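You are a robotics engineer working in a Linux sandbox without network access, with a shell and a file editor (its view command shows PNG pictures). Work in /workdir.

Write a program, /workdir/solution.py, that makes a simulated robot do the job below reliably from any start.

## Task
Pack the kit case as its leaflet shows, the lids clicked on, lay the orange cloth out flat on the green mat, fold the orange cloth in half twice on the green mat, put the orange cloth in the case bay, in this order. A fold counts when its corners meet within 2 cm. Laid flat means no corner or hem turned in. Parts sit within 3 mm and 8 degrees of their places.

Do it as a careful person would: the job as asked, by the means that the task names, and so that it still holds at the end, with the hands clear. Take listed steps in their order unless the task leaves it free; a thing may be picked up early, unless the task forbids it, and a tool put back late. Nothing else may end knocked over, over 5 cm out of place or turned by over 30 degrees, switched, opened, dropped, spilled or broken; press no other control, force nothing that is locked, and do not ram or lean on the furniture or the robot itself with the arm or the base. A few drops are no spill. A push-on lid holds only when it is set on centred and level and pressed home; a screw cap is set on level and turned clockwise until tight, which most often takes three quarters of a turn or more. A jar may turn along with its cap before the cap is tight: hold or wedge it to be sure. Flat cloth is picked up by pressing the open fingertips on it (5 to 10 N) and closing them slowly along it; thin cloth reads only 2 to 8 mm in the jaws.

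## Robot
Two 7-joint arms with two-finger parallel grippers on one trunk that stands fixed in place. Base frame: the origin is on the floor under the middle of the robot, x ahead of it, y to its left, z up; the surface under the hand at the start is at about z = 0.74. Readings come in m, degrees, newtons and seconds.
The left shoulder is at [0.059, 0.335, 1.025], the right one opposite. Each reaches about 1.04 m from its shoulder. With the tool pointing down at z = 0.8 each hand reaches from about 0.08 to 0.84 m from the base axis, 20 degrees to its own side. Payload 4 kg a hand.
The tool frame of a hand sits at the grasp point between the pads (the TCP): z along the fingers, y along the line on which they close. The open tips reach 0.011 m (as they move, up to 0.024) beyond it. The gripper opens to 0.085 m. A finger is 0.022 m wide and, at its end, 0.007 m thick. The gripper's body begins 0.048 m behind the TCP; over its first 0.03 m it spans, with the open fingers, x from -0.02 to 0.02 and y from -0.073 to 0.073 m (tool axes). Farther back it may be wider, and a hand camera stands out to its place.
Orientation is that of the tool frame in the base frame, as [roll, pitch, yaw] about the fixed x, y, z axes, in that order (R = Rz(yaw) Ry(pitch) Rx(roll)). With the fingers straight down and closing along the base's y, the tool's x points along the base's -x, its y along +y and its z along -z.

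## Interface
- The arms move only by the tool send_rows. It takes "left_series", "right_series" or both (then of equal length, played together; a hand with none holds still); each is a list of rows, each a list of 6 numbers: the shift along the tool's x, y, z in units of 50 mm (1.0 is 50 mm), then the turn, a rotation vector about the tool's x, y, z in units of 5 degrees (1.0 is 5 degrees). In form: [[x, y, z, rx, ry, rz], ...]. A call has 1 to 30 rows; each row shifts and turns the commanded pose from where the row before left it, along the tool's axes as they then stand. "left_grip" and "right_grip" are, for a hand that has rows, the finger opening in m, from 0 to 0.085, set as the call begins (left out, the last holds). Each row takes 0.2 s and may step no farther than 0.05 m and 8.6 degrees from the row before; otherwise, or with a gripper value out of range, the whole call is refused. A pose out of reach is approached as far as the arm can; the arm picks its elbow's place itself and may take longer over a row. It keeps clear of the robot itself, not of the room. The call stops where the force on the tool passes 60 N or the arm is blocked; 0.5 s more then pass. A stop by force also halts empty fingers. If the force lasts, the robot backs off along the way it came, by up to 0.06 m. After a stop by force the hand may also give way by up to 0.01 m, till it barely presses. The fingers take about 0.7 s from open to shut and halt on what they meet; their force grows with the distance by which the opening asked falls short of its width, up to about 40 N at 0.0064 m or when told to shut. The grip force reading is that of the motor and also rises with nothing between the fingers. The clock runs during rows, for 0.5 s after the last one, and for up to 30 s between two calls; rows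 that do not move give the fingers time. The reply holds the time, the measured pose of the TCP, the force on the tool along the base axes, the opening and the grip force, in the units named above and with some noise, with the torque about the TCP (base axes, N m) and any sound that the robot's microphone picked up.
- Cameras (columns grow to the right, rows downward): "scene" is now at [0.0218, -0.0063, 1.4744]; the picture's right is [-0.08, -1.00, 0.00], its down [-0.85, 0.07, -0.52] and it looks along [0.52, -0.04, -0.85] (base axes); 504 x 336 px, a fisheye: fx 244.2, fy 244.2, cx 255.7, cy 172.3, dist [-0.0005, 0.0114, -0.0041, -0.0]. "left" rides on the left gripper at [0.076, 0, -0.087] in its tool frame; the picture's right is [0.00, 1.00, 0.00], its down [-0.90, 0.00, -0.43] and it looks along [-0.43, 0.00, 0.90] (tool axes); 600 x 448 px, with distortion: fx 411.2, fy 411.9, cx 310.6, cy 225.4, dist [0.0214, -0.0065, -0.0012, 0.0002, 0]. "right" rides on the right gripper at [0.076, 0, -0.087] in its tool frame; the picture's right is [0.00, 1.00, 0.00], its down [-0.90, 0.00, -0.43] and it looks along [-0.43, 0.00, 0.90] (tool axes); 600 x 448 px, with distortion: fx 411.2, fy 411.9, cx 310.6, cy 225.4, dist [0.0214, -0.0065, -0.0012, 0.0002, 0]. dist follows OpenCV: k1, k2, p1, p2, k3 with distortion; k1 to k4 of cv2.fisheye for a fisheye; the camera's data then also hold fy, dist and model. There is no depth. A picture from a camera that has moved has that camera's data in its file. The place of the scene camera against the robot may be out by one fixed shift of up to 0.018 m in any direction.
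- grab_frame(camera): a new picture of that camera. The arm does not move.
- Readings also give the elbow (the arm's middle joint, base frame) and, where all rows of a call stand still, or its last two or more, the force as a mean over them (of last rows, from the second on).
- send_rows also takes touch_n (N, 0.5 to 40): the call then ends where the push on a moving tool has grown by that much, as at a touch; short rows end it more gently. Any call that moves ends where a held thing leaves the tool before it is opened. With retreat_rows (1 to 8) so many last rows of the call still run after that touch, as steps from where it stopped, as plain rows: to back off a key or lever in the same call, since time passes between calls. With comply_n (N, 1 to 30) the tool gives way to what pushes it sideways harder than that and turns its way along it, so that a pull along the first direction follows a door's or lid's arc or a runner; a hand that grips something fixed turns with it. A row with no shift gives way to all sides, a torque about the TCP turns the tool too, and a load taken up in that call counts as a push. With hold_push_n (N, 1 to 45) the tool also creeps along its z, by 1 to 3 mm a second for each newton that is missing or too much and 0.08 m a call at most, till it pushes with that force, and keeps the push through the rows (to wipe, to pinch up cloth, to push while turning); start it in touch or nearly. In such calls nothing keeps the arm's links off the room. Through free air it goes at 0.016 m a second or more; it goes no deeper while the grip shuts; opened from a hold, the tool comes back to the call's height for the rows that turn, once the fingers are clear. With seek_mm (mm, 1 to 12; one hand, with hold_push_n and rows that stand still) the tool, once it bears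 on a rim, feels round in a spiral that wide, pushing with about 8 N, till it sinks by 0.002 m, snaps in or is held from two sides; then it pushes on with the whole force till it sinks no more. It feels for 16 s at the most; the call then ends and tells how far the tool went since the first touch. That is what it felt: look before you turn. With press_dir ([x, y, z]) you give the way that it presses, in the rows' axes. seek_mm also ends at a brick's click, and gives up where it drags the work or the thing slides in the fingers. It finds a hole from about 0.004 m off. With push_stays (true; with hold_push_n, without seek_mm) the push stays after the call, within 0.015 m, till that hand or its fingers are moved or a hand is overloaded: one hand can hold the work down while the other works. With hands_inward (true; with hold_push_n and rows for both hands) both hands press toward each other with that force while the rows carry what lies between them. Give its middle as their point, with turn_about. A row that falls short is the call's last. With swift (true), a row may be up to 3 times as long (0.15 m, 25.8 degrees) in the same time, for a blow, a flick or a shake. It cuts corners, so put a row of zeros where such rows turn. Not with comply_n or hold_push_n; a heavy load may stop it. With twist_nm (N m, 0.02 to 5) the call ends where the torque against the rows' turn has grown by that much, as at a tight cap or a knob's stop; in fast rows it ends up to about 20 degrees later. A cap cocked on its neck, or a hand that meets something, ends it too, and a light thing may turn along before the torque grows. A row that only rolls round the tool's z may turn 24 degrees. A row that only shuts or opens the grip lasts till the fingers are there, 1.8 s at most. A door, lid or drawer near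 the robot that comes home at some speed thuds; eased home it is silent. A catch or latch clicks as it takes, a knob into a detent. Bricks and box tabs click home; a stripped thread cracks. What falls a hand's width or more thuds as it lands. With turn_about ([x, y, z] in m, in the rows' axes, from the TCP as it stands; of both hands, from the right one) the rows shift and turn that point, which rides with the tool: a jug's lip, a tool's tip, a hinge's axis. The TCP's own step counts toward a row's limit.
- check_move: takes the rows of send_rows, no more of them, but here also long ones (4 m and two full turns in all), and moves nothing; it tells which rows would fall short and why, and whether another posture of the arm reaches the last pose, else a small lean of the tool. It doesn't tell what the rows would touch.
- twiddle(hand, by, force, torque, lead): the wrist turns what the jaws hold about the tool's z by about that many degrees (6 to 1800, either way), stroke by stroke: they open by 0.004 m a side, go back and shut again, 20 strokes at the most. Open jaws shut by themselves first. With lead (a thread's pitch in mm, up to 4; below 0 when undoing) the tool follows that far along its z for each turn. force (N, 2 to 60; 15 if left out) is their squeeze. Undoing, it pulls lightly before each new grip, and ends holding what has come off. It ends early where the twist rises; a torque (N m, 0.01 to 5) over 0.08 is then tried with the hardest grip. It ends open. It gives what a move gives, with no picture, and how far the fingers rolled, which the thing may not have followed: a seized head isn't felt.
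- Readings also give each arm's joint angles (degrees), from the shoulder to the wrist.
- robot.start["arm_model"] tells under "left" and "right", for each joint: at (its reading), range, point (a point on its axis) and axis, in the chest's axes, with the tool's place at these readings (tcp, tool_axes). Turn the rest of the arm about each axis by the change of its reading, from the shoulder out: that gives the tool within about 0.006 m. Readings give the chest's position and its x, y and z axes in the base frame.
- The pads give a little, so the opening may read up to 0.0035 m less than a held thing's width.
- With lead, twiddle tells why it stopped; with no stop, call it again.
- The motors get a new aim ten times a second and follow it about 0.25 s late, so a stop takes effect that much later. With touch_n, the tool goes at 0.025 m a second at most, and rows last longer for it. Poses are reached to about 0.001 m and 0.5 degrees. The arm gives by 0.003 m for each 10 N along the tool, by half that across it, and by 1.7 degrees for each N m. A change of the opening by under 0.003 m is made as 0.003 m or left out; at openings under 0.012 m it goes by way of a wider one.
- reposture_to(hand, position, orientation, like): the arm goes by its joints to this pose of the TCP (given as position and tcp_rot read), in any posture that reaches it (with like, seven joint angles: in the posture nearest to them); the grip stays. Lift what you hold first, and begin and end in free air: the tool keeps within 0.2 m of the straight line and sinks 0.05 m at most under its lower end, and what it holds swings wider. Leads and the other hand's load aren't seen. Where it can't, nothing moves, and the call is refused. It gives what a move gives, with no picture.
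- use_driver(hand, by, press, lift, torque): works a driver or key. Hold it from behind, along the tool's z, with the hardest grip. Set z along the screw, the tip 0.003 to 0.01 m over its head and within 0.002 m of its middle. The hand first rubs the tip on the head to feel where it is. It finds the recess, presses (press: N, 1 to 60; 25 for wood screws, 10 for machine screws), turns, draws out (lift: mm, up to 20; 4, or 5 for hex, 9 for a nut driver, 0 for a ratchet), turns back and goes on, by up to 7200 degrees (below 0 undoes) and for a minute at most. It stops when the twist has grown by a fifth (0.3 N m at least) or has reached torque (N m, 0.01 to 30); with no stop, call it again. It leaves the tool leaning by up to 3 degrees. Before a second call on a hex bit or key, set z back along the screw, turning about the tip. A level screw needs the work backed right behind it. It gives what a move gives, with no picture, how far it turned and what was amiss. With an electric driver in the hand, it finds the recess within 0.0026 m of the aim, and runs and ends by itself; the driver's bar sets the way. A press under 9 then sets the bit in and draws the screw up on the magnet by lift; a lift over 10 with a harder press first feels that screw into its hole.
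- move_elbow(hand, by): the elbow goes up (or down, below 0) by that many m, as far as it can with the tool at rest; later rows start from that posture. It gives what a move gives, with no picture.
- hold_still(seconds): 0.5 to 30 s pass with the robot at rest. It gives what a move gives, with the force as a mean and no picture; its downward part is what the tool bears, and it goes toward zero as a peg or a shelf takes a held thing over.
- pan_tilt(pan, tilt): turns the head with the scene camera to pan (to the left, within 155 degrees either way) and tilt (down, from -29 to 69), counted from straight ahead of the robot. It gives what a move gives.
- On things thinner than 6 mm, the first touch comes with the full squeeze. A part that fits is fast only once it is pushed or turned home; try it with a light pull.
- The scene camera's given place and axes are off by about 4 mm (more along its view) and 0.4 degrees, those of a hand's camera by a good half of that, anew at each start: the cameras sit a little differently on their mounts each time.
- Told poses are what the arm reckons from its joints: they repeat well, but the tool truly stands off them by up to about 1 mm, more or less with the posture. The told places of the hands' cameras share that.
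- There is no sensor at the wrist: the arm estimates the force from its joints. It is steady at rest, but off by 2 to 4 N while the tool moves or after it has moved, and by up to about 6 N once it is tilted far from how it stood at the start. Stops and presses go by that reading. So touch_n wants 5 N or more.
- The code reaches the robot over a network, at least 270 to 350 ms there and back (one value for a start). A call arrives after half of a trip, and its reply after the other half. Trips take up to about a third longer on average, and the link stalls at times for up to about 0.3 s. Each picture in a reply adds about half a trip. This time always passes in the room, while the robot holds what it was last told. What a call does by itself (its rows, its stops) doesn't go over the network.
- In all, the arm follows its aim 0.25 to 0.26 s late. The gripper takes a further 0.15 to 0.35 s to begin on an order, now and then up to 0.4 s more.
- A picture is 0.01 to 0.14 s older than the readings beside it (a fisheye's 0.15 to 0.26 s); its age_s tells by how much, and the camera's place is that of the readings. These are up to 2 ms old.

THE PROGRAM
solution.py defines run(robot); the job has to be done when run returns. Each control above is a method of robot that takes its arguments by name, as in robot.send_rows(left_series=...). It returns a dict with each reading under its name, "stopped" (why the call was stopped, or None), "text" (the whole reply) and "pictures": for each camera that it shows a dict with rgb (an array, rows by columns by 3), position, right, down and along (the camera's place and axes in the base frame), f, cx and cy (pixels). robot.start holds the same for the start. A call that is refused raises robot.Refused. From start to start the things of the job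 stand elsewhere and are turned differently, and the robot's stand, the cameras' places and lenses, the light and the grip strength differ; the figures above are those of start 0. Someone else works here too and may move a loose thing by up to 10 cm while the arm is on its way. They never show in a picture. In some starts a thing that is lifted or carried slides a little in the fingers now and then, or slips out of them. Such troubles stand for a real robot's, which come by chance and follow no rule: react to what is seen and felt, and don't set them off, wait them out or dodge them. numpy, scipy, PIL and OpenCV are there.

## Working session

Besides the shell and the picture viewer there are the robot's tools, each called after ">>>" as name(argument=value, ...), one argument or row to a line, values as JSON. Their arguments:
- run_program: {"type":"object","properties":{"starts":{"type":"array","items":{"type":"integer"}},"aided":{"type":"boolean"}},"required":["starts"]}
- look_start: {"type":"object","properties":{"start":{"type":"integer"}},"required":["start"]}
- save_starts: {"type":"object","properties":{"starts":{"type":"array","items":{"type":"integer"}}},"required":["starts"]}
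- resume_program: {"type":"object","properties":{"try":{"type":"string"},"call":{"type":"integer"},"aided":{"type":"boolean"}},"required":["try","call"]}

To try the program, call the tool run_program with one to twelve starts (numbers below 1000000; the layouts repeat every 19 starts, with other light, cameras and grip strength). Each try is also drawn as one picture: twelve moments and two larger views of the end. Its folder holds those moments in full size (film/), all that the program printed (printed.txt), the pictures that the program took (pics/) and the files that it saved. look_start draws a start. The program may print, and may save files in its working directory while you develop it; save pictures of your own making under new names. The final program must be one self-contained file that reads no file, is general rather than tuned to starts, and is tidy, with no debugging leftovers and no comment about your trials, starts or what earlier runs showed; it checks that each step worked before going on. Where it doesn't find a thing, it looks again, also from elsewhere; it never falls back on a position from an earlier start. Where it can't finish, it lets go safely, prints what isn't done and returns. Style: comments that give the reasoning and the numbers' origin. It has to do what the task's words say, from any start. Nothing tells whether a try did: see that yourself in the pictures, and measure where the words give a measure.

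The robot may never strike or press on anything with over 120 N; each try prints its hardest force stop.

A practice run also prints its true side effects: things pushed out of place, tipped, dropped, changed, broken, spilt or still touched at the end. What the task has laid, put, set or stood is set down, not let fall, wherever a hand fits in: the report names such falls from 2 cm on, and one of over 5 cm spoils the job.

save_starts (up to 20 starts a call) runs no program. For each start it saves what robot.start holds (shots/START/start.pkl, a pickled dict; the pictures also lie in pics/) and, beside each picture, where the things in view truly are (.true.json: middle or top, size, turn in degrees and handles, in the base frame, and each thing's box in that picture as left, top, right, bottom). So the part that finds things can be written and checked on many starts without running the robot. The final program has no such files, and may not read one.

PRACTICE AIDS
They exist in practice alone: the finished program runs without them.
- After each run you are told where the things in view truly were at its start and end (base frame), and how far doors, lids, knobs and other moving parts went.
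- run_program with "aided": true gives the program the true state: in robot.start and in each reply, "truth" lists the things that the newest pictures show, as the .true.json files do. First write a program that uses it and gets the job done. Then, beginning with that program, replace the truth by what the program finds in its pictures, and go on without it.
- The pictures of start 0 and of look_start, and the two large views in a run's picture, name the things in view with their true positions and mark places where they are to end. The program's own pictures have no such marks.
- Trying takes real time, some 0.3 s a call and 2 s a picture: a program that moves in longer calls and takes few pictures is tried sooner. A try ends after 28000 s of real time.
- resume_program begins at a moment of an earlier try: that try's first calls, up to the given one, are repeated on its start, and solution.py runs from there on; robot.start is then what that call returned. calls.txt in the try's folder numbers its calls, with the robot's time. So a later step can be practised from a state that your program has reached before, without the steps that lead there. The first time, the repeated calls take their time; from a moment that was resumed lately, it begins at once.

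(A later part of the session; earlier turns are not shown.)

>>> resume_program(
  try="042_start57",
  call=292,
  aided=true,
)

```text
start 57: the program ran to its end; ended at 714 s after 55 calls; force stops 0; side effects: none; picture: runs/045_start57/film.png
truly, at the start (base frame, m): red parts pot middle [0.435, 0.073, 0.761], turned -96.0 degrees; yellow parts pot middle [0.439, 0.249, 0.761], turned -89.0 degrees; blue parts pot middle [0.419, 0.152, 0.761], turned -117.0 degrees; dark pusher middle [0.341, 0.055, 0.768], turned -179.0 degrees; red pot lid middle [0.346, 0.214, 0.748], turned 1.0 degrees; yellow pot lid middle [0.42, -0.093, 0.748], turned -145.0 degrees; blue pot lid middle [0.358, 0.3, 0.748], turned 106.0 degrees; orange cloth middle [0.657, -0.2, 0.758], its own corners [[0.542, -0.182, 0.741], [0.614, -0.3, 0.741], [0.774, -0.268, 0.741], [0.694, -0.141, 0.741]], 33% lying open; green mat top [0.535, -0.215, 0.74], turned -90.0 degrees; case bay top [0.621, 0.15, 0.746], turned -90.0 degrees; kit case middle [0.595, 0.15, 0.755], turned -90.0 degrees; black lock pack middle [0.495, 0.42, 0.748], turned -86.0 degrees; red lock pack middle [0.605, 0.42, 0.748], turned -93.0 degrees
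truly, at the end (base frame, m): red parts pot middle [0.506, 0.233, 0.767], turned -164.0 degrees; yellow parts pot middle [0.506, 0.173, 0.767], turned 171.0 degrees; blue parts pot middle [0.506, 0.113, 0.767], turned -176.0 degrees; dark pusher middle [0.506, 0.058, 0.774], turned -178.0 degrees; red pot lid middle [0.506, 0.233, 0.79], turned 1.0 degrees; yellow pot lid middle [0.506, 0.173, 0.79], turned -144.0 degrees; blue pot lid middle [0.506, 0.113, 0.79], turned 107.0 degrees; orange cloth middle [0.616, 0.144, 0.75], its own corners [[0.552, 0.061, 0.749], [0.568, 0.06, 0.751], [0.549, 0.064, 0.753], [0.551, 0.06, 0.751]], 26% lying open; green mat top [0.535, -0.215, 0.74], turned -90.0 degrees; case bay top [0.621, 0.149, 0.746], turned -90.0 degrees; kit case middle [0.595, 0.149, 0.755], turned -90.0 degrees; clear case lid middle [0.65, -0.572, 0.751], turned -90.0 degrees; red lock pack middle [0.605, 0.42, 0.748], turned -93.0 degrees; black lock pack middle [0.495, 0.42, 0.748], turned -86.0 degrees; kit leaflet middle [0.912, 0.022, 0.873], turned -83.0 degrees
truly, parts that move: brown mailer right inner wall turns from 90 (shut) to 0 (open) degrees: 0 at the start, 0 to 0 on the way, 0 at the end; brown mailer right front ear turns from 90 (shut) to 0 (open) degrees: -0 at the start, -0 to -0 on the way, -0 at the end; brown mailer right outer wall turns from 90 (shut) to 0 (open) degrees: -0 at the start, -0 to -0 on the way, -0 at the end
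```

```bash
cd /workdir && python dev/cl.py 045_start57 4 s
```

```text
1 620/2 SHEET 0.516 [ 0.4668 -0.1498] 3.5 [0.2594 0.179 ] 0.0043 | 601,-228,2 346,-247,2 343,-240,1 599,-230,1 0.51 0.754
    GRIP [0.0033, 0.0044]
    NOTE pinched 579,-233,2 382,-246,1 364,-242,1 582,-231,1
    NOTE hanging 481,-238,48 454,-243,63 467,-240,41 475,-238,42
    NOTE drawn 396,-247,1 403,-253,5 386,-249,5 389,-246,3
    NOTE low 404,-247,1 411,-253,5 394,-248,5 396,-245,3
    NOTE open 403,-247,1 410,-254,5 393,-249,5 396,-246,3
    NOTE swept 403,-248,1 410,-254,5 393,-249,5 396,-246,3
31 666/143 SHEET 0.267 [ 0.4564 -0.1607] -87.7 [0.1781 0.135 ] 0.005 | 403,-248,1 410,-254,5 393,-249,5 396,-246,3 0.27 0.761
    GRIP [0.0059, 0.0037]
54 714/303 BAY | 552,61,9 568,60,11 549,64,13 551,60,11 0.26 0.768
```

View /workdir/v/a.png

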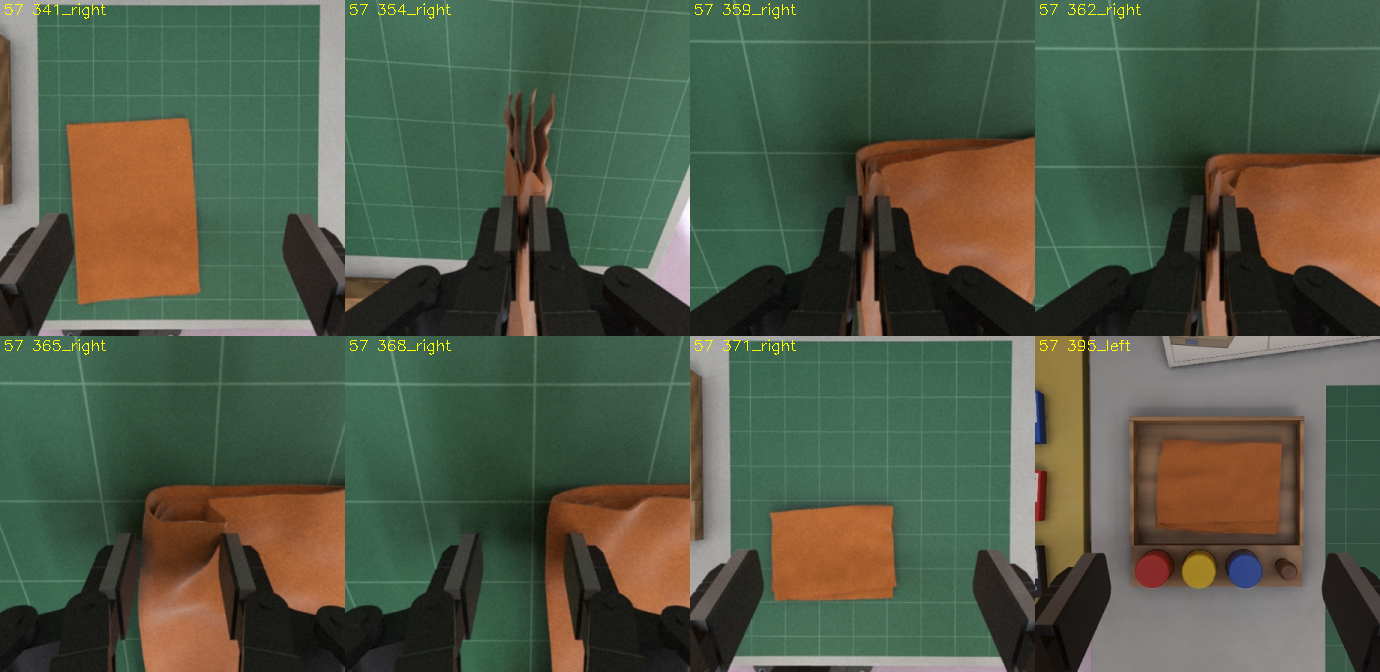

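```bash
cd /workdir; wc -l src/*.py dev/hook.py; cat src/40_cloth.py
```

```text
   63 src/00_head.py
  169 src/10_motion.py
  247 src/20_vision.py
  200 src/25_things.py
   75 src/28_eyes.py
  241 src/30_kit.py
  111 src/35_outline.py
  457 src/40_cloth.py
   27 src/90_main.py
   33 dev/hook.py
 1623 total
# ---------------------------------------------------------------------------------- handling the cloth

JAWS = 0.046                                # less cloth between the pads may be too stiff to buckle up
BITE = 0.040                                # from a corner to the pinch; nearer, its tip would stay curled
PRESS = 9                                   # newtons on the cloth while the jaws close
INSET = 0.016                               # hem to the middle of a finger, which is 22 mm wide
NARROW = CLOTH[0] / 4 - 0.020               # half the spacing of the hands on the folded cloth
CAMERAS_OUT = {'left': 270, 'right': -270}  # hands side by side, jaws closing along x
CAMERAS_AHEAD = {'left': 180, 'right': -180}    # jaws closing along the line between the hands


class Cloth:
    """Spreads, folds and stows the cloth.  All three use one move: pinch it at two points, let it
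    hang from them so that its own weight straightens it, and lay it down trailing behind them.
    """

    def __init__(self, arms, eyes, mat, case):
        self.arms, self.eyes, self.mat, self.case = arms, eyes, mat, case
        self.edge = mat[0] - MAT[0] / 2 - 0.015         # the bench ends just before the mat
        self.plan = Plan((self.edge, mat[1] - 0.32), mat + vec(0.30, 0.32), 0.001)
        self.missed = []
        self.start_afresh()

    def start_afresh(self, draped=()):
        """Forget what was tried.  Sides and corners are noted by their inward bearings."""
        self.draped, self.stroked, self.last_gain, self.best_area = list(draped), [], 0, 0

    # ---- looking

    def outline(self, views, plan):
        return Outline(views, [view.colour('cloth') * ~self.case.covers(view) for view in views], plan)

    def look(self):
        """From over the mat, and from further places while some or all of the cloth is out of view."""
        self.arms.rise(HANDS, 0.82)
        self.arms.move({'left': self.arms.rest('left'), 'right': self.eyes.above('right', self.mat)},
                       dict.fromkeys(HANDS, WIDE), speed=0.24, settle=1)
        views, outline = [self.eyes.look('right')], None
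        for shift in ((-0.12, -0.12), (-0.12, 0.12), (0.08, 0)):
            place = self.mat + shift
            with contextlib.suppress(Trouble):
                outline = self.outline(views, self.plan)
                hidden = outline.points[outline.cut_off & (outline.points[:, 0] > self.edge + 0.005)]
                if not len(hidden):
                    break
                place = np.clip(hidden[len(hidden) // 2], self.mat - 0.12, self.mat + 0.12)
            views.append(self.eyes.overhead('right', place))
        return outline or self.outline(views, self.plan)

    def on_mat(self, sheet):
        corners = sheet.xy + turned(rectangle(sheet.size), sheet.yaw)
        return (abs(corners - self.mat) < MAT / 2).all()

    def lies_as(self, sheet, size, flaw):
        return self.on_mat(sheet) and sheet.flaw < flaw and abs(sheet.size - size).max() < 0.012

    # ---- moves

    def holds(self, hand):
        """Empty jaws shut to nothing.  A pinched ridge reads 1.6 mm or more; a mere hem reads
        less, and slips.
        """
        return 0.0014 < self.arms.width(hand) < 0.02

    def press_on(self, spots, opening):
        self.arms.move({hand: shifted(p, z=0.02) for hand, p in spots.items()},
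                       dict.fromkeys(spots, opening), speed=0.12)
        for hand, p in spots.items():
            self.arms.go(hand, shifted(p, z=-0.01), speed=0.025, touch_n=5)
        self.arms.play({hand: [self.arms.pose(hand)] * 3 for hand in spots}, hold_push_n=PRESS)

    def pick_up(self, hands):
        self.arms.move({hand: shifted(self.arms.pose(hand), z=0.015) for hand in hands}, speed=0.05)
        say('GRIP', [self.arms.width(hand) for hand in hands])
        self.check_hold(hands)

    def check_hold(self, hands):
        for hand in hands:
            if not self.holds(hand):
                raise Trouble(f'the {hand} hand does not hold the cloth')

    def pinch(self, spots, opening=JAWS):
        """The slow closing under pressure leaves the grip loose, so the last of it is a plain one."""
        self.press_on(spots, opening)
        self.arms.hold(dict.fromkeys(spots, 0.009), 2, hold_push_n=PRESS)
        self.arms.hold(dict.fromkeys(spots, 0), 2)
        self.pick_up(spots)

    def pinch_across(self, xy, half, across, tilt=0, opening=JAWS, yaws=CAMERAS_OUT):
        """Pinch at both ends of a line.  The hands come in wide apart, to pass each other."""
        self.arms.move({hand: reachable(hand, p) for hand, p in
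                        self.pair(xy, 0.90, half + 0.035, across, tilt, yaws).items()},
                       dict.fromkeys(HANDS, opening), speed=0.24)
        spots = {hand: reachable(hand, p, along=heading(across))
                 for hand, p in self.pair(xy, TABLE, half, across, tilt, yaws).items()}
        self.arms.move({hand: shifted(p, z=0.06) for hand, p in spots.items()})
        self.pinch(spots, opening)

    def let_go(self, opening=0.03, onward=(0.01, 0), hands=HANDS):
        arms = self.arms
        arms.hold(dict.fromkeys(hands, opening), 2)
        arms.move({hand: reachable(hand, shifted(arms.pose(hand), onward, 0.075)) for hand in hands}, speed=0.1)

    @staticmethod
    def pair(xy, z, half, across=90, tilt=0, yaws=CAMERAS_OUT):
        """The hands at the ends of a level bar that points from the right one to the left one.

        They turn with the bar, and tilt away from each other to make room for their wrists.
        """
        way = heading(across)
        return {hand: pose(xy + SIDE[hand] * half * way, z, yaws[hand] + across - 90, -SIDE[hand] * lean * way)
                for hand, lean in zip(HANDS, np.broadcast_to(tilt, 2))}

    def carry(self, *stops, speed=0.15, settle=0, **options):
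        """Through these pairs of poses.  The bar turns about its middle, so it keeps its length."""
        def as_bar(pair):
            left, right = pair['left'], pair['right']
            span = left[:2] - right[:2]
            return vec(*(left + right)[:2] / 2, 90 + wrap(bearing(span) - 90), norm(span) / 2, *left[2:], *right[2:])

        def as_pair(bar):
            end = bar[3] * heading(bar[2])
            return {'left': reachable('left', vec(*bar[:2] + end, *bar[4:8])),
                    'right': reachable('right', vec(*bar[:2] - end, *bar[8:]))}

        path = [{hand: self.arms.pose(hand) for hand in HANDS}]
        for first, last in itertools.pairwise(map(as_bar, path + list(stops))):
            fine = [as_pair(first + share * (last - first)) for share in np.linspace(0, 1, 7)]
            count = max(sum(rows_between(a[hand], b[hand], speed) for a, b in itertools.pairwise(fine))
                        for hand in HANDS)
            path += [as_pair(first + share * (last - first))
                     for share in np.linspace(0, 1, max(int(np.ceil(count)), 1) + 1)[1:]]
        path = path[1:] + path[-1:] * settle
        return self.arms.play({hand: [pair[hand] for pair in path] for hand in HANDS}, **options)

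    @staticmethod
    def slope(start, end, top, bottom):
        """Places and heights for laying down what hangs.  The caller makes the way about 7 cm
        longer than the cloth, so that it trails and stays straight.
        """
        return [(end + left * (start - end), bottom + (top - bottom) * left ** 1.15)
                for left in np.linspace(1, 0, 9)]

    def draw_over_edge(self, y, half, hang, end, tilt=10, yaws=CAMERAS_OUT, low=0.765):
        """Hang the cloth before the bench and draw it up over the edge, which strokes it flat."""
        def at(x, z):
            return self.pair(vec(self.edge + x, y), z, half, 90, tilt, yaws)

        self.check_hold(HANDS)
        self.carry(at(-0.04, TABLE + hang + 0.015))
        self.carry(at(-0.04, min(TABLE + hang / 3, 0.85)), at(0.035, low + 0.013), speed=0.14)
        self.carry(at(end - 0.015, low), speed=0.12)

    def touch_down(self, at):
        """Shut fingertips onto the cloth.  at(z, wider) gives the poses; the hands come in wide apart."""
        def within_reach(z, wider):
            return {hand: reachable(hand, p) for hand, p in at(z, wider).items()}

        self.arms.move(within_reach(0.88, 0.035), dict.fromkeys(HANDS, 0.0), speed=0.24)
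        self.arms.move(within_reach(0.80, 0))
        self.press_on(within_reach(TABLE, 0), 0.0)

    def slide(self, outline, xy, across, stops):
        """Press on the cloth at two points of the line through xy, and slide xy through the stops.

        Shut fingertips grip the cloth better than the mat does, so it goes along with them.  A stop
        is a place and the line's bearing there.  On the way the fingers part a little, against ripples.
        """
        offset, half = outline.chord(xy, across)
        half = np.clip(half, 0.06, 0.105)
        tilt = np.interp(half, [0.06, 0.10], [15, 0])

        def at(xy, across, z, wider):
            return self.pair(xy + offset * heading(across), z, half + wider, across, tilt, CAMERAS_AHEAD)

        self.touch_down(functools.partial(at, xy, across))
        for count, stop in enumerate(stops, 1):
            self.carry(at(*stop, TABLE, 0.003 * count), speed=0.07, settle=1, hold_push_n=PRESS)
        self.arms.rise(HANDS, 0.82, speed=0.1)

    # ---- spreading

    @staticmethod
    def grip_on(hand, corner, depth):
        """Where to pinch a corner: best along its bisector.  Both fingers have to touch, so the hand
        can lean only about the line on which they close; it is turned where that would not reach.
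        """
        def grip(turn):
            yaw = 180 * SIDE[hand] + wrap(CAMERAS_OUT[hand] + corner.inward + turn - 180)
            p = pose(corner.xy + depth * heading(corner.inward), TABLE, yaw)
            if yaw_room(hand, p) < 20:
                p[3] -= 180 * np.sign(p[3] - 180 * SIDE[hand])
            return reachable(hand, p, along=heading(p[3]))

        return min(map(grip, (0, 30, -30, 60, -60, 90)), key=lambda p: max(norm(p[4:]), 15))

    def choose_corners(self, outline, laid):
        """The two points most likely to be the ends of one side, one for each hand."""
        corners = [corner for corner in outline.corners() if self.case.distance(corner.xy) > 0.03]
        if len(corners) < 2:
            raise Trouble('the cloth shows no two corners')
        if laid:
            # What hung lowest came over the edge last, and the lowest point is always a corner.
            corners.sort(key=lambda corner: corner.xy[0])
            corners[0] = corners[0]._replace(score=0.5 + corners[0].score / 2)

        @functools.cache
        def promise(hand, index):
            corner = corners[index]
            misses = sum(norm(corner.xy - place) < 0.025 for place in self.missed)
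            lean = norm(reachable(hand, pose(corner.xy, TABLE, 0))[4:])
            return corner.score * 0.4 ** misses / (1 + (lean / 22) ** 4)

        def worth(indices):
            left, right = (corners[index] for index in indices)
            line = outline.between(left, right)
            length, run, notch = line[-1, 0], len(line) * 0.001, line[:, 1].max()
            across = wrap(bearing(left.xy - right.xy) - 75)
            # The hands need room, and neither arm can reach over the other.
            value = promise('left', indices[0]) * promise('right', indices[1])
            value /= (1 + (across / 80) ** 8) * (1 + (0.105 / length) ** 12)
            if length > 0.93 * run and any(-0.04 < length - side < 0.01 for side in CLOTH):
                return 2 * value
            # A long way round passes another corner, and at a notch two different hems cross.
            return value / (1 + (run / 0.28) ** 4) / (1 + (notch / 0.05) ** 2)

        best = max(itertools.permutations(range(len(corners)), 2), key=worth)
        say('PAIR', [(corners[i].xy.round(3), round(corners[i].inward), round(corners[i].score, 2)) for i in best], round(worth(best), 2))
        return {hand: corners[index] for hand, index in zip(HANDS, best)}

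    def take_corner(self, hand, corner):
        """Look at the corner from close by, since each pinch draws the cloth along."""
        for depth in (BITE, BITE + 0.008):
            self.arms.rise([hand], TABLE + 0.075)
            view = self.eyes.look_from(hand, shifted(self.grip_on(hand, corner, depth), z=0.085), JAWS)
            near = self.outline([view], Plan(corner.xy - 0.09, corner.xy + 0.09, 0.0005)).corners()
            near = [(found.score / (1 + (norm(found.xy - corner.xy) / 0.025) ** 2), found) for found in near]
            likeness, found = max(near, key=lambda entry: entry[0], default=(0, None))
            if likeness < 0.08:
                break
            corner = found
            say('CORNER', hand, corner.xy.round(4), round(corner.inward), round(corner.score, 2))
            with contextlib.suppress(Trouble):
                return self.pinch({hand: self.grip_on(hand, corner, depth)})
            self.let_go(hands=[hand])
        self.missed.append(corner.xy)
        raise Trouble(f'the {hand} hand did not get its corner')

    def spread(self, corners):
        """Take two corners, pull the hem between them taut and lay the cloth from the edge on."""
        arms = self.arms

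        def span():
            return arms.pose('left')[:2] - arms.pose('right')[:2]

        self.take_corner('right', corners['right'])
        here = arms.pose('right')
        toward = corners['left'].xy - here[:2]
        # To make room the hand leans away; a step aside would drag the other corner along.
        lean = np.interp(norm(toward), [0.13, 0.28], [38, 0]) * unit(unit(toward) + vec(0, 0.5))
        arms.go('right', reachable('right', pose(here[:2], here[2], here[3], lean)))
        self.take_corner('left', corners['left'])
        self.missed = []
        turn = wrap(90 - bearing(span()))
        yaws = {hand: SIDE[hand] * np.clip(SIDE[hand] * (arms.pose(hand)[3] + turn), 60, 275) for hand in HANDS}
        middle, half = vec(self.edge + 0.12, self.mat[1]), norm(span()) / 2

        def aloft(half):
            return self.pair(middle, TABLE + CLOTH[0] + 0.015, half, 90, 14, yaws)

        self.carry({hand: shifted(arms.pose(hand), z=0.07) for hand in HANDS},
                   aloft(max(half - 0.003, 0.075)), settle=1)
        self.check_hold(HANDS)
        self.carry(aloft(norm(CLOTH) / 2 - 0.012), speed=0.015, touch_n=5)
        half = norm(span()) / 2 - 0.001
        say('SPAN', round(2 * half, 3), [arms.width(hand) for hand in HANDS], [round(y) for y in yaws.values()])
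        # The wider it is held, the less of it hangs: the long side, down to 21 cm from a diagonal.
        end = 0.02 + np.interp(2 * half, [CLOTH[1], norm(CLOTH)], [CLOTH[0], 0.24])
        self.draw_over_edge(middle[1], half, CLOTH[0], end, 10, yaws)
        # Let go under tension, it would jump.
        self.carry(self.pair(vec(self.edge + end, middle[1]), TABLE + 0.008, 0.98 * half, 90, 10, yaws),
                   speed=0.1, settle=1)
        self.let_go()
        self.start_afresh([0])

    def note_turn(self, angle):
        self.draped, self.stroked = ([wrap(inward + angle) for inward in noted]
                                     for noted in (self.draped, self.stroked))

    def turn(self, outline, angle):
        """Turn the cloth about its middle and bring that to the mat's."""
        self.slide(outline, outline.middle, 90 - angle / 2, [(self.mat - vec(0.03, 0), 90 + angle / 2)])
        self.note_turn(angle)

    def drape(self, outline, inward):
        """Push the near part over the bench's edge and draw it back, pinned down all the while.

        Hanging, whatever was turned in falls open, and the edge strokes it flat on the way back.
        """
        rear = ((outline.points - outline.middle) @ heading(inward)).max()
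        back = self.edge + 0.045 + CLOTH[0] - 0.55 * rear
        self.draped.append(inward)
        self.slide(outline, outline.middle + 0.45 * rear * heading(inward), inward + 90,
                   [(vec(x, self.mat[1]), 90) for x in (self.edge + 0.03, back)])
        self.note_turn(-inward)

    def stroke(self, corner):
        """A curled tip is too light to fall open.  One hand pins the cloth and the other strokes outward."""
        hand, pin = HANDS if wrap(corner.inward) < 0 else HANDS[::-1]
        way, across = heading(corner.inward), corner.inward % 180
        tilt = [20 * (side == pin) for side in HANDS]
        self.stroked.append(corner.inward)
        self.touch_down(lambda z, wider: self.pair(corner.xy + 0.125 * way, z, 0.075 + wider, across, tilt,
                                                   CAMERAS_AHEAD))
        arms = self.arms
        arms.play({pin: [arms.pose(pin)] * 4}, hold_push_n=18, push_stays=True)
        arms.go(hand, shifted(arms.pose(hand), -0.035 * way), speed=0.03, hold_push_n=5)
        arms.play({hand: [arms.pose(hand)] * 6}, hold_push_n=25)
        arms.rise(HANDS, 0.82, speed=0.1)

    def flatten(self, outline, sheet):
        """Take the next step toward a flat cloth.  False if none is needed."""
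        def count(noted, flaw, within=45):
            return sum(abs(wrap(flaw.inward - inward)) < within for inward in noted)

        share = outline.area / CLOTH.prod()
        if share > self.best_area + 0.02:
            self.best_area, self.last_gain = share, max(len(self.draped) - 1, 0)
        sides, corners = outline.flaws(sheet)
        say('FLAWS', [(round(f.inward), round(f.missing * 1000)) for f in sides + corners], np.round(self.draped), self.last_gain)
        corners = [corner for corner in corners if corner.missing > 0.007]
        # A tip may be turned under, so it is stroked only after one of its sides was draped.
        unproven = [corner.inward for corner in corners if not count(self.draped, corner, 70)]
        sides = [side for side in sides if (side.missing > 0.008 or count(unproven, side, 70))
                 and not count(self.draped[self.last_gain:], side)]
        corners = [corner for corner in corners if corner.missing < 0.03 and count(self.stroked, corner) < 2]
        if share > 0.5 and sides:
            inward = min(sides, key=lambda side: abs(side.inward) + 200 * count(self.draped, side)).inward
            if abs(inward) < 30:
                self.drape(outline, inward)
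            else:
                self.turn(outline, -inward if abs(inward) < 110 else -90 * np.sign(inward))
        elif sheet.flaw > 0.03 or (sheet.size < CLOTH - 0.012).any():
            self.spread(self.choose_corners(outline, bool(self.draped)))
        elif corners:
            self.stroke(corners[0])
        elif abs(sheet.yaw) > 20 or not self.on_mat(sheet):
            self.turn(outline, -sheet.yaw)
        else:
            return False
        return True

    # ---- folding

    def fold_once(self, sheet):
        """Lifted by its middle the cloth hangs in two equal halves.  It is laid down crosswise, so
        that the hands can stand side by side for the second fold.
        """
        hang, half, yaws = CLOTH[0] / 2, CLOTH[1] / 2 - INSET, {'left': 270, 'right': -90}
        self.pinch_across(sheet.xy, half, sheet.yaw + 90, yaws=yaws)
        top, turn = TABLE + hang + 0.01, bearing(self.mat) + 25
        way = heading(turn + 90)
        end = vec(self.edge + 0.18, self.mat[1] + 0.05) + way * hang / 2
        start = end - way * (hang + 0.07)
        self.carry(self.pair(sheet.xy, top + 0.025, half, sheet.yaw + 90, 0, yaws),
                   self.pair(start, top + 0.02, half, turn, 0, yaws), settle=5)
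        self.check_hold(HANDS)
        self.carry(*(self.pair(xy, z, half, turn, 0, yaws) for xy, z in self.slope(start, end, top, 0.75)[1:]),
                   speed=0.1)
        self.let_go(0.02, 0.01 * way)

    def fold_again(self, sheet):
        hang, half, tilt = CLOTH[1] / 2, 0.063, (20, 0)
        across = 45 + wrap(sheet.yaw + 45, 180)
        self.pinch_across(sheet.xy + 0.003 * heading(across), half, across, tilt, 0.05)
        self.carry(self.pair(sheet.xy, TABLE + hang + 0.03, half, across, tilt))
        y = self.mat[1] + 0.06
        self.draw_over_edge(y, half, hang, 0.21)
        self.carry(self.pair(vec(self.edge + 0.21, y), 0.753, half, tilt=10), speed=0.1, settle=1)
        self.let_go(0.02)

    # ---- stowing

    def take_folded(self, sheet):
        """Take all four layers by the far edge, which is the fold.

        A pinch from both sides would lift the top layers only.  So the near fingers pin the pile
        down and stay, while the far ones plough under its edge: the hands follow the closing.
        """
        arms, across = self.arms, 90 + wrap(sheet.yaw - 90, 180)
        way, opening = heading(across - 90), 0.040
        xy = sheet.xy + way * (sheet.size[1] / 2 - 0.034 + opening / 2)
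        spots = {hand: reachable(hand, p - vec(0, 0, 0, 0, *2 * way), along=heading(across))
                 for hand, p in self.pair(xy, TABLE, NARROW, across, 6).items()}
        arms.move({hand: reachable(hand, p) for hand, p in self.pair(xy, 0.90, NARROW + 0.04, across, 10).items()},
                  dict.fromkeys(HANDS, opening), speed=0.24)
        arms.move({hand: shifted(p, z=0.06) for hand, p in spots.items()})
        self.press_on(spots, opening)
        for width in np.linspace(opening, 0, 6)[1:]:
            arms.play({hand: [shifted(arms.pose(hand), -way * opening / 10)] for hand in HANDS},
                      dict.fromkeys(HANDS, width))
        self.pick_up(HANDS)
        self.carry(self.pair(xy, 0.93, NARROW, across, 6))

    def stow(self, sheet):
        """Draw the folded cloth in over the lids, as over the bench's edge before."""
        self.take_folded(sheet)

        def at(x, z):
            return self.pair(self.case.at(vec(x, -0.004)), z, NARROW, 90 + self.case.yaw, 6)

        self.carry(at(-0.145, 0.93))
        self.carry(at(-0.14, 0.86), at(-0.10, 0.825), at(-0.04, 0.815), speed=0.1)
        self.carry(at(0.0, 0.79), at(0.035, 0.765), at(0.067, 0.757), speed=0.06, settle=1)
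        self.let_go()
        self.arms.park(['right'])
        self.eyes.overhead('left', self.case.xy, WIDE)
        say('BAY')

    def put_down(self):
        """Whatever hangs in a hand is laid on the mat before the fingers open."""
        arms = self.arms
        holding = [hand for hand in HANDS if 0.0005 < arms.width(hand) < 0.015]
        if holding and max(arms.pose(hand)[2] for hand in holding) > 0.785:
            half = max(norm(arms.pose('left')[:2] - arms.pose('right')[:2]) / 2, NARROW)
            yaws = {hand: arms.pose(hand)[3] for hand in HANDS}
            arms.rise(HANDS, 1.0)
            self.carry(self.pair(self.mat - vec(0.08, 0), 1.0, half, 90, 10, yaws),
                       self.pair(self.mat + vec(0.08, 0), 0.76, half, 90, 10, yaws))
        self.let_go()

    def finish(self):
        """Look, and do the step that comes after what is seen; a failed one is thereby repeated."""
        folds = 0
        for _ in range(50):
            outline = self.look()
            sheet = outline.sheet()
            say('SHEET', round(outline.area / CLOTH.prod(), 3), sheet.xy.round(4), round(sheet.yaw, 1), sheet.size.round(4), round(sheet.flaw, 4))
            try:
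                if folds == 2 and self.lies_as(sheet, CLOTH / 2, 0.016):
                    return self.stow(sheet)
                if folds and self.lies_as(sheet, vec(CLOTH[1], CLOTH[0] / 2), 0.016):
                    self.fold_again(sheet)
                    folds = 2
                    continue
                if folds: raise SystemExit('dev stop')
                folds = 0
                if not self.flatten(outline, sheet):
                    self.start_afresh()
                    self.fold_once(sheet)
                    folds = 1
            except Trouble as trouble:
                say('TROUBLE', trouble)
                self.put_down()
        raise Trouble('the cloth does not come right')
```

```bash
cd /workdir; cat src/00_head.py src/10_motion.py src/90_main.py dev/hook.py dev/mk.py; cat dev/z3.py
```

```text
"""Pack the kit case, then lay the cloth flat, fold it twice and stow it in the case's bay.

Lengths are in metres, angles in degrees, all in the base frame.  The sizes of the things are
those of this kit and this cloth; where they are is always taken from the pictures.
"""
import contextlib
import functools
import itertools
from collections import namedtuple

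import cv2
import numpy as np
from scipy.ndimage import gaussian_filter1d, maximum_filter1d
from scipy.optimize import least_squares
from scipy.spatial.transform import Rotation

TABLE = 0.74                                # height of the bench and of the thin mat on it
HANDS = ('left', 'right')
SIDE = {'left': 1, 'right': -1}


class Trouble(Exception):
    """A step did not go as meant; whoever catches this looks again and repeats it."""


def vec(*values):
    return np.array(values, float)


def norm(v):
    return np.linalg.norm(v, axis=-1)


def unit(v):
    return v / max(norm(v), 1e-9)


def heading(angle):
    return vec(np.cos(np.radians(angle)), np.sin(np.radians(angle)))


def bearing(v):
    return np.degrees(np.arctan2(v[1], v[0]))


def wrap(angle, period=360):
    return (angle + period / 2) % period - period / 2


def turned(points, angle):
    c, s = heading(angle)
    return np.asarray(points) @ np.array([[c, s], [-s, c]])


def at_height(points, z):
    points = np.asarray(points, float)
    return np.concatenate([points, np.broadcast_to(z, points.shape[:-1])[..., None]], -1)


def circle(radius, count=36):
    return radius * heading(np.arange(count) * 360 / count).T


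# ---------------------------------------------------------------------------------- motion
# A pose is (x, y, z, yaw, lean x, lean y).  x, y, z is the end of the shut fingers.  The hand
# camera stands out toward yaw + 180 and the jaws close along yaw + 90.  The lean tips the
# fingers from straight down toward that horizontal direction, by its length in degrees.

TIP = 0.024                                 # the shut fingertips beyond the TCP
WRIST = 0.3335                              # fingertips to wrist centre, from the arm model
ARM = 0.26, 0.715                           # shoulder to wrist: the elbow allows 0.23 to 0.735
SHOULDER = {hand: vec(0.059, 0.335 * SIDE[hand], 1.025) for hand in HANDS}
FINGERS_DOWN = np.diag([-1.0, 1.0, -1.0])
WIDE = 0.085
ROW_TIME = 0.2
ELBOW_UP = [0, 15, 0, 90, 0, 70, 0]         # the posture with every roll joint in mid-range


def pose(xy, z, yaw, lean=(0, 0)):
    return vec(xy[0], xy[1], z, yaw, lean[0], lean[1])


def shifted(p, xy=(0, 0), z=0.0):
    return p + vec(xy[0], xy[1], z, 0, 0, 0)


def tool_frame(p):
    """The TCP's place and axes at a pose."""
    turn = Rotation.from_rotvec([p[5], -p[4], 0], degrees=True) \
        * Rotation.from_euler('z', p[3], degrees=True)
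    axes = turn.as_matrix() @ FINGERS_DOWN
    return p[:3] - TIP * axes[:, 2], axes


def stretch_of(hand, p):
    return norm(p[:3] - WRIST * tool_frame(p)[1][:, 2] - SHOULDER[hand])


def reachable(hand, p, along=None):
    """The pose, leant from or to the shoulder (or along a given line) till the arm gets there."""
    p = p.copy()
    away = unit((p[:3] - SHOULDER[hand])[:2])
    if along is not None:
        away = along * np.sign(along @ away)
    for _ in range(100):
        stretch = stretch_of(hand, p)
        if ARM[0] <= stretch <= ARM[1]:
            break
        p[4:] += 0.5 * away * np.sign(stretch - ARM[1])
    return p


def yaw_room(hand, p):
    """Degrees left before the last joint ends, which it does with the camera under the forearm."""
    middle = 180 * SIDE[hand] + bearing(p[:3] - SHOULDER[hand])
    return 170 - abs(p[3] - middle)


def rows_between(a, b, speed):
    """How many rows a move takes at that speed and at 8 degrees a row, just under the limit."""
    step = b - a
    travel = norm(step[:3]) + TIP * np.radians(norm(step[4:]))
    return max(travel / (speed * ROW_TIME), (abs(step[3]) + norm(step[4:])) / 8)


class Arms:
    """Moves the hands through poses.  Rows are worked out from the pose last read."""

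    def __init__(self, robot):
        self.robot = robot
        self.readings = dict(robot.start)
        self.yaw = {hand: 0.0 for hand in HANDS}

    def frame(self, hand):
        turn = Rotation.from_euler('xyz', self.readings[hand + '_tcp_rot'], degrees=True)
        return vec(*self.readings[hand + '_position']), turn.as_matrix()

    def pose(self, hand):
        tcp, axes = self.frame(hand)
        lean = unit(axes[:2, 2]) * np.degrees(np.arccos(np.clip(-axes[2, 2], -1, 1)))
        upright = Rotation.from_rotvec([-lean[1], lean[0], 0], degrees=True).as_matrix() @ axes
        yaw = self.yaw[hand] + wrap(bearing(-upright[:, 0]) - self.yaw[hand])
        return vec(*(tcp + TIP * axes[:, 2]), yaw, *lean)

    def width(self, hand):
        return self.readings[hand + '_grip_width']

    def push(self, hand):
        return vec(*self.readings[hand + '_contact_force'])

    def call(self, control, **arguments):
        try:
            reply = getattr(self.robot, control)(**arguments)
        except self.robot.Refused as refusal:
            raise Trouble(f'{control} was refused: {refusal}') from refusal
        self.readings.update(reply)
        return reply

    def play(self, paths, grips=None, **options):
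        """One row per pose.  Any stop but the touch that was asked for is trouble."""
        series = {}
        for hand, path in paths.items():
            frames = [self.frame(hand)] + [tool_frame(p) for p in path]
            series[hand] = [
                [*(axes.T @ (next_tcp - tcp) / 0.05).round(6).tolist(),
                 *(Rotation.from_matrix(axes.T @ next_axes).as_rotvec(degrees=True) / 5)
                 .round(6).tolist()]
                for (tcp, axes), (next_tcp, next_axes) in zip(frames, frames[1:])]
        opening = {hand + '_grip': float(width) for hand, width in (grips or {}).items()}
        count = len(path)
        for first in range(0, count, 20):       # 20 rows turn less than half way round
            rows = {hand + '_series': series[hand][first:first + 20] for hand in paths}
            reply = self.call('send_rows', **rows, **opening, **options)
            opening = {}
            for hand in paths:
                self.yaw[hand] = self.pose(hand)[3]
            if reply['stopped']:
                if 'seek_mm' in options or 'as much as was asked' in reply['stopped']:
                    return reply
                raise Trouble(reply['stopped'])
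            if 'out of reach' in reply['text']:
                raise Trouble('a hand fell short of its pose')
        return reply

    def move(self, targets, grips=None, speed=0.2, settle=0, **options):
        """Straight to the targets; then so many still rows."""
        starts = {hand: self.pose(hand) for hand in targets}
        count = max(1, *(rows_between(starts[hand], targets[hand], speed) for hand in targets))
        shares = [*np.linspace(0, 1, int(np.ceil(count)) + 1)[1:], *[1] * settle]
        paths = {hand: [starts[hand] + share * (targets[hand] - starts[hand]) for share in shares]
                 for hand in targets}
        return self.play(paths, grips, **options)

    def go(self, hand, target, grip=None, **options):
        return self.move({hand: target}, None if grip is None else {hand: grip}, **options)

    def hold(self, grips, rows=1, **options):
        """Set the fingers with the hands standing still.  A gripper may be late to begin, so wait
        till each has come to its opening or squeezes something.
        """
        ways = {hand: np.sign(width - self.width(hand)) for hand, width in grips.items()}
        for order in (grips, None, None, None):
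            self.play({hand: [self.pose(hand)] * rows for hand in grips}, order, **options)
            if all((width - self.width(hand)) * ways[hand] < 0.002 or self.readings[hand + '_finger_force'] > 8
                   for hand, width in grips.items()):
                break

    def rise(self, hands, z, **options):
        """Straight up to a height, if not there yet."""
        poses = {hand: self.pose(hand) for hand in hands}
        targets = {hand: reachable(hand, shifted(p, z=z - p[2]))
                   for hand, p in poses.items() if p[2] < z - 0.002}
        if targets:
            self.move(targets, **options)

    @staticmethod
    def rest(hand):
        """Beside the work, high above it and out of the other arm's way."""
        return pose((0.40, 0.40 * SIDE[hand]), 1.0, 180 * SIDE[hand])

    def park(self, hands):
        self.rise(hands, 0.88)
        self.move({hand: self.rest(hand) for hand in hands}, {hand: WIDE for hand in hands})

    def unwind(self, hand):
        """To the resting pose by the joints, which also puts the elbow in its best place."""
        tcp, _ = tool_frame(self.rest(hand))
        self.call('reposture_to', hand=hand, position=tcp.tolist(), orientation=[180, 0, 0],
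                  like=ELBOW_UP)
        self.yaw[hand] = 180.0 * SIDE[hand]


# ---------------------------------------------------------------------------------- the job

def run(robot):
    arms = Arms(robot)
    eyes = Eyes(arms)
    to_do = ['pack the kit', 'lay the cloth flat, fold it twice and put it in the bay']
    try:
        for hand in HANDS:
            arms.unwind(hand)
        mat, case, view = eyes.find_work()
        for hand in HANDS:
            mat = eyes.calibrate(hand, mat)
        kit = Kit(arms, eyes, case, view)
        kit.pack()
        to_do.pop(0)
        say('NOTE', 'PACKED')
        Cloth(arms, eyes, mat, kit.case).finish()
        to_do.pop(0)
    except Trouble as trouble:
        say('END', trouble)
        print(f'Stopped because {trouble}.  Not done: {"; ".join(to_do)}.')
    with contextlib.suppress(Trouble):
        arms.park(HANDS)
    if not to_do:
        print('The kit is packed and the folded cloth lies in the bay.')




# ---- development hook (never in the final program)
import time as _t
_out=open('log.txt','w',buffering=1); _t0=_t.time(); TRUTH={}; _n=[0]
_troubles=[0]; MAX_TROUBLES=7; MAX_REAL=3600
def say(*a):
    print(*a,file=_out)
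    if a and a[0]=='TROUBLE':
        _troubles[0]+=1
        if _troubles[0]>=MAX_TROUBLES: raise SystemExit('too many troubles')
_KNOWN=['clock','chest position','chest axes','head pan, tilt']+[h+'_'+k for h in HANDS for k in['position','tcp_rot','contact_force','moment','grip_width','finger_force','joint angles','elbow','mean force']]+['stops so far']
import os as _os
_last=[None]
def _pic(): return max(_os.listdir('pics'))[:-4]
_call=Arms.call
def _logged(self,control,**a):
    try: r=_call(self,control,**a)
    except Trouble as e: say('REFUSED',e); raise
    _n[0]+=1
    if _t.time()-_t0>MAX_REAL: say('END','real time up'); raise SystemExit('time')
    for t in r.get('truth',[]) or []:
        o=TRUTH.get(t['name']); TRUTH[t['name']]=t
        if 'tilt' in t and (not o or t['centre']!=o['centre'] and norm(vec(*t['centre'])-o['centre'])>.0015 or abs(t['tilt']-o['tilt'])>1) and any(k in t['name'] for k in('pot','pusher','kit case')): say('TRUTH',t['name'],t['centre'],'tilt',t['tilt'],'yaw',t['yaw'])
    if control=='grab_frame':
        t=TRUTH.get('orange cloth'); c=(t['own_corners'],t['lies_open'],t['top_z']) if t else (); say(_n[0],'pic',a['camera'],_pic(),*(c if c!=_last[0] else ())); _last[0]=c; return r
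    extra=[l[:220] for l in r['text'].split('\n') if l.split(':')[0] not in _KNOWN and 'allow a turn' not in l]
    opt={k:v for k,v in a.items() if 'series' not in k and 'grip' not in k and k not in('position','orientation','like')}
    for h in HANDS:
        if h+'_series' in a or a.get('hand')==h:
            p=self.pose(h); say(_n[0],h[0],*['%.4f'%v for v in p[:3]],*['%.0f'%v for v in p[3:]],'F',*r[h+'_contact_force'],'w',r[h+'_grip_width'],r[h+'_finger_force'],'q',*[int(v) for v in r[h+'_joint angles']],'t',r['clock'],round(_t.time()-_t0),opt or '',extra or ''); extra=None
    return r
Arms.call=_logged
# dev/mk.py RUN[,RUN..] ['body'] : solution.py that goes on with the cloth from a moment of one of the RUNs
exec(open('/workdir/dev/t.py').read())
open('/workdir/solution.py','w').write('build failed')
body=sys.argv[2] if len(sys.argv)>2 else 'c.finish()'
body=open(body).read().replace('\n','\n    ') if body.endswith('.py') else body
cache='/workdir/dev/fixes.json'; F=json.load(open(cache)) if os.path.exists(cache) else {}; D={}
for run_ in sys.argv[1].split(','):
    st=run_.split('start')[1]
    if st not in F: F[st]={h:runfix(run_,h).tolist() for h in HANDS}; json.dump(F,open(cache,'w'))
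    D[st]=((layout(int(st))['kit case'][:2]-(.06,.365)).round(4).tolist(),F[st])
src=''.join(open(f).read() for f in sorted(glob.glob('/workdir/src/[0-8]*.py')))+open('/workdir/dev/hook.py').read()+open('/workdir/dev/pre.py').read()
src+=f'''
def run(robot):
    START=_os.getcwd().split('start')[-1]
    mat,fix={D}[START]
    arms,eyes,c=setup(robot,mat)
    for h,f in fix.items(): eyes.fix[h]=vec(*f)
    {body}
'''
compile(src,'s','exec'); open('/workdir/solution.py','w').write(src); print('built',list(D))
def state():
    o=c.look(); s=o.sheet(); say('SHEET', round(o.area / CLOTH.prod(), 3), s.xy.round(4), round(s.yaw, 1), s.size.round(4), round(s.flaw, 4)); return o,s
def snap(t): corners(eyes,t); eyes.look('right'); say('STOP')
o,sheet=state()
hang, half, tilt = CLOTH[1] / 2, 0.07, 6
across = 45 + wrap(sheet.yaw + 45, 180)
c.pinch_across(sheet.xy, half, across, tilt, 0.055); corners(eyes,'pinched')
c.carry(c.pair(sheet.xy, TABLE + hang + 0.03, half, across, tilt)); snap('hanging')
y = c.mat[1] + 0.06
c.draw_over_edge(y, half, hang, 0.21, tilt); snap('drawn')
at=lambda x,z: c.pair(vec(c.edge + .21+x, y), z, half, tilt=tilt)
c.carry(at(0,.753), speed=0.1, settle=1); snap('low')
arms.hold(dict.fromkeys(HANDS,.035),2); snap('open')
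c.carry(at(.01,.758),at(.04,.758),speed=.04,settle=1); snap('swept')
arms.rise(HANDS,.82)
o,sheet=state()
c.stow(sheet)
```

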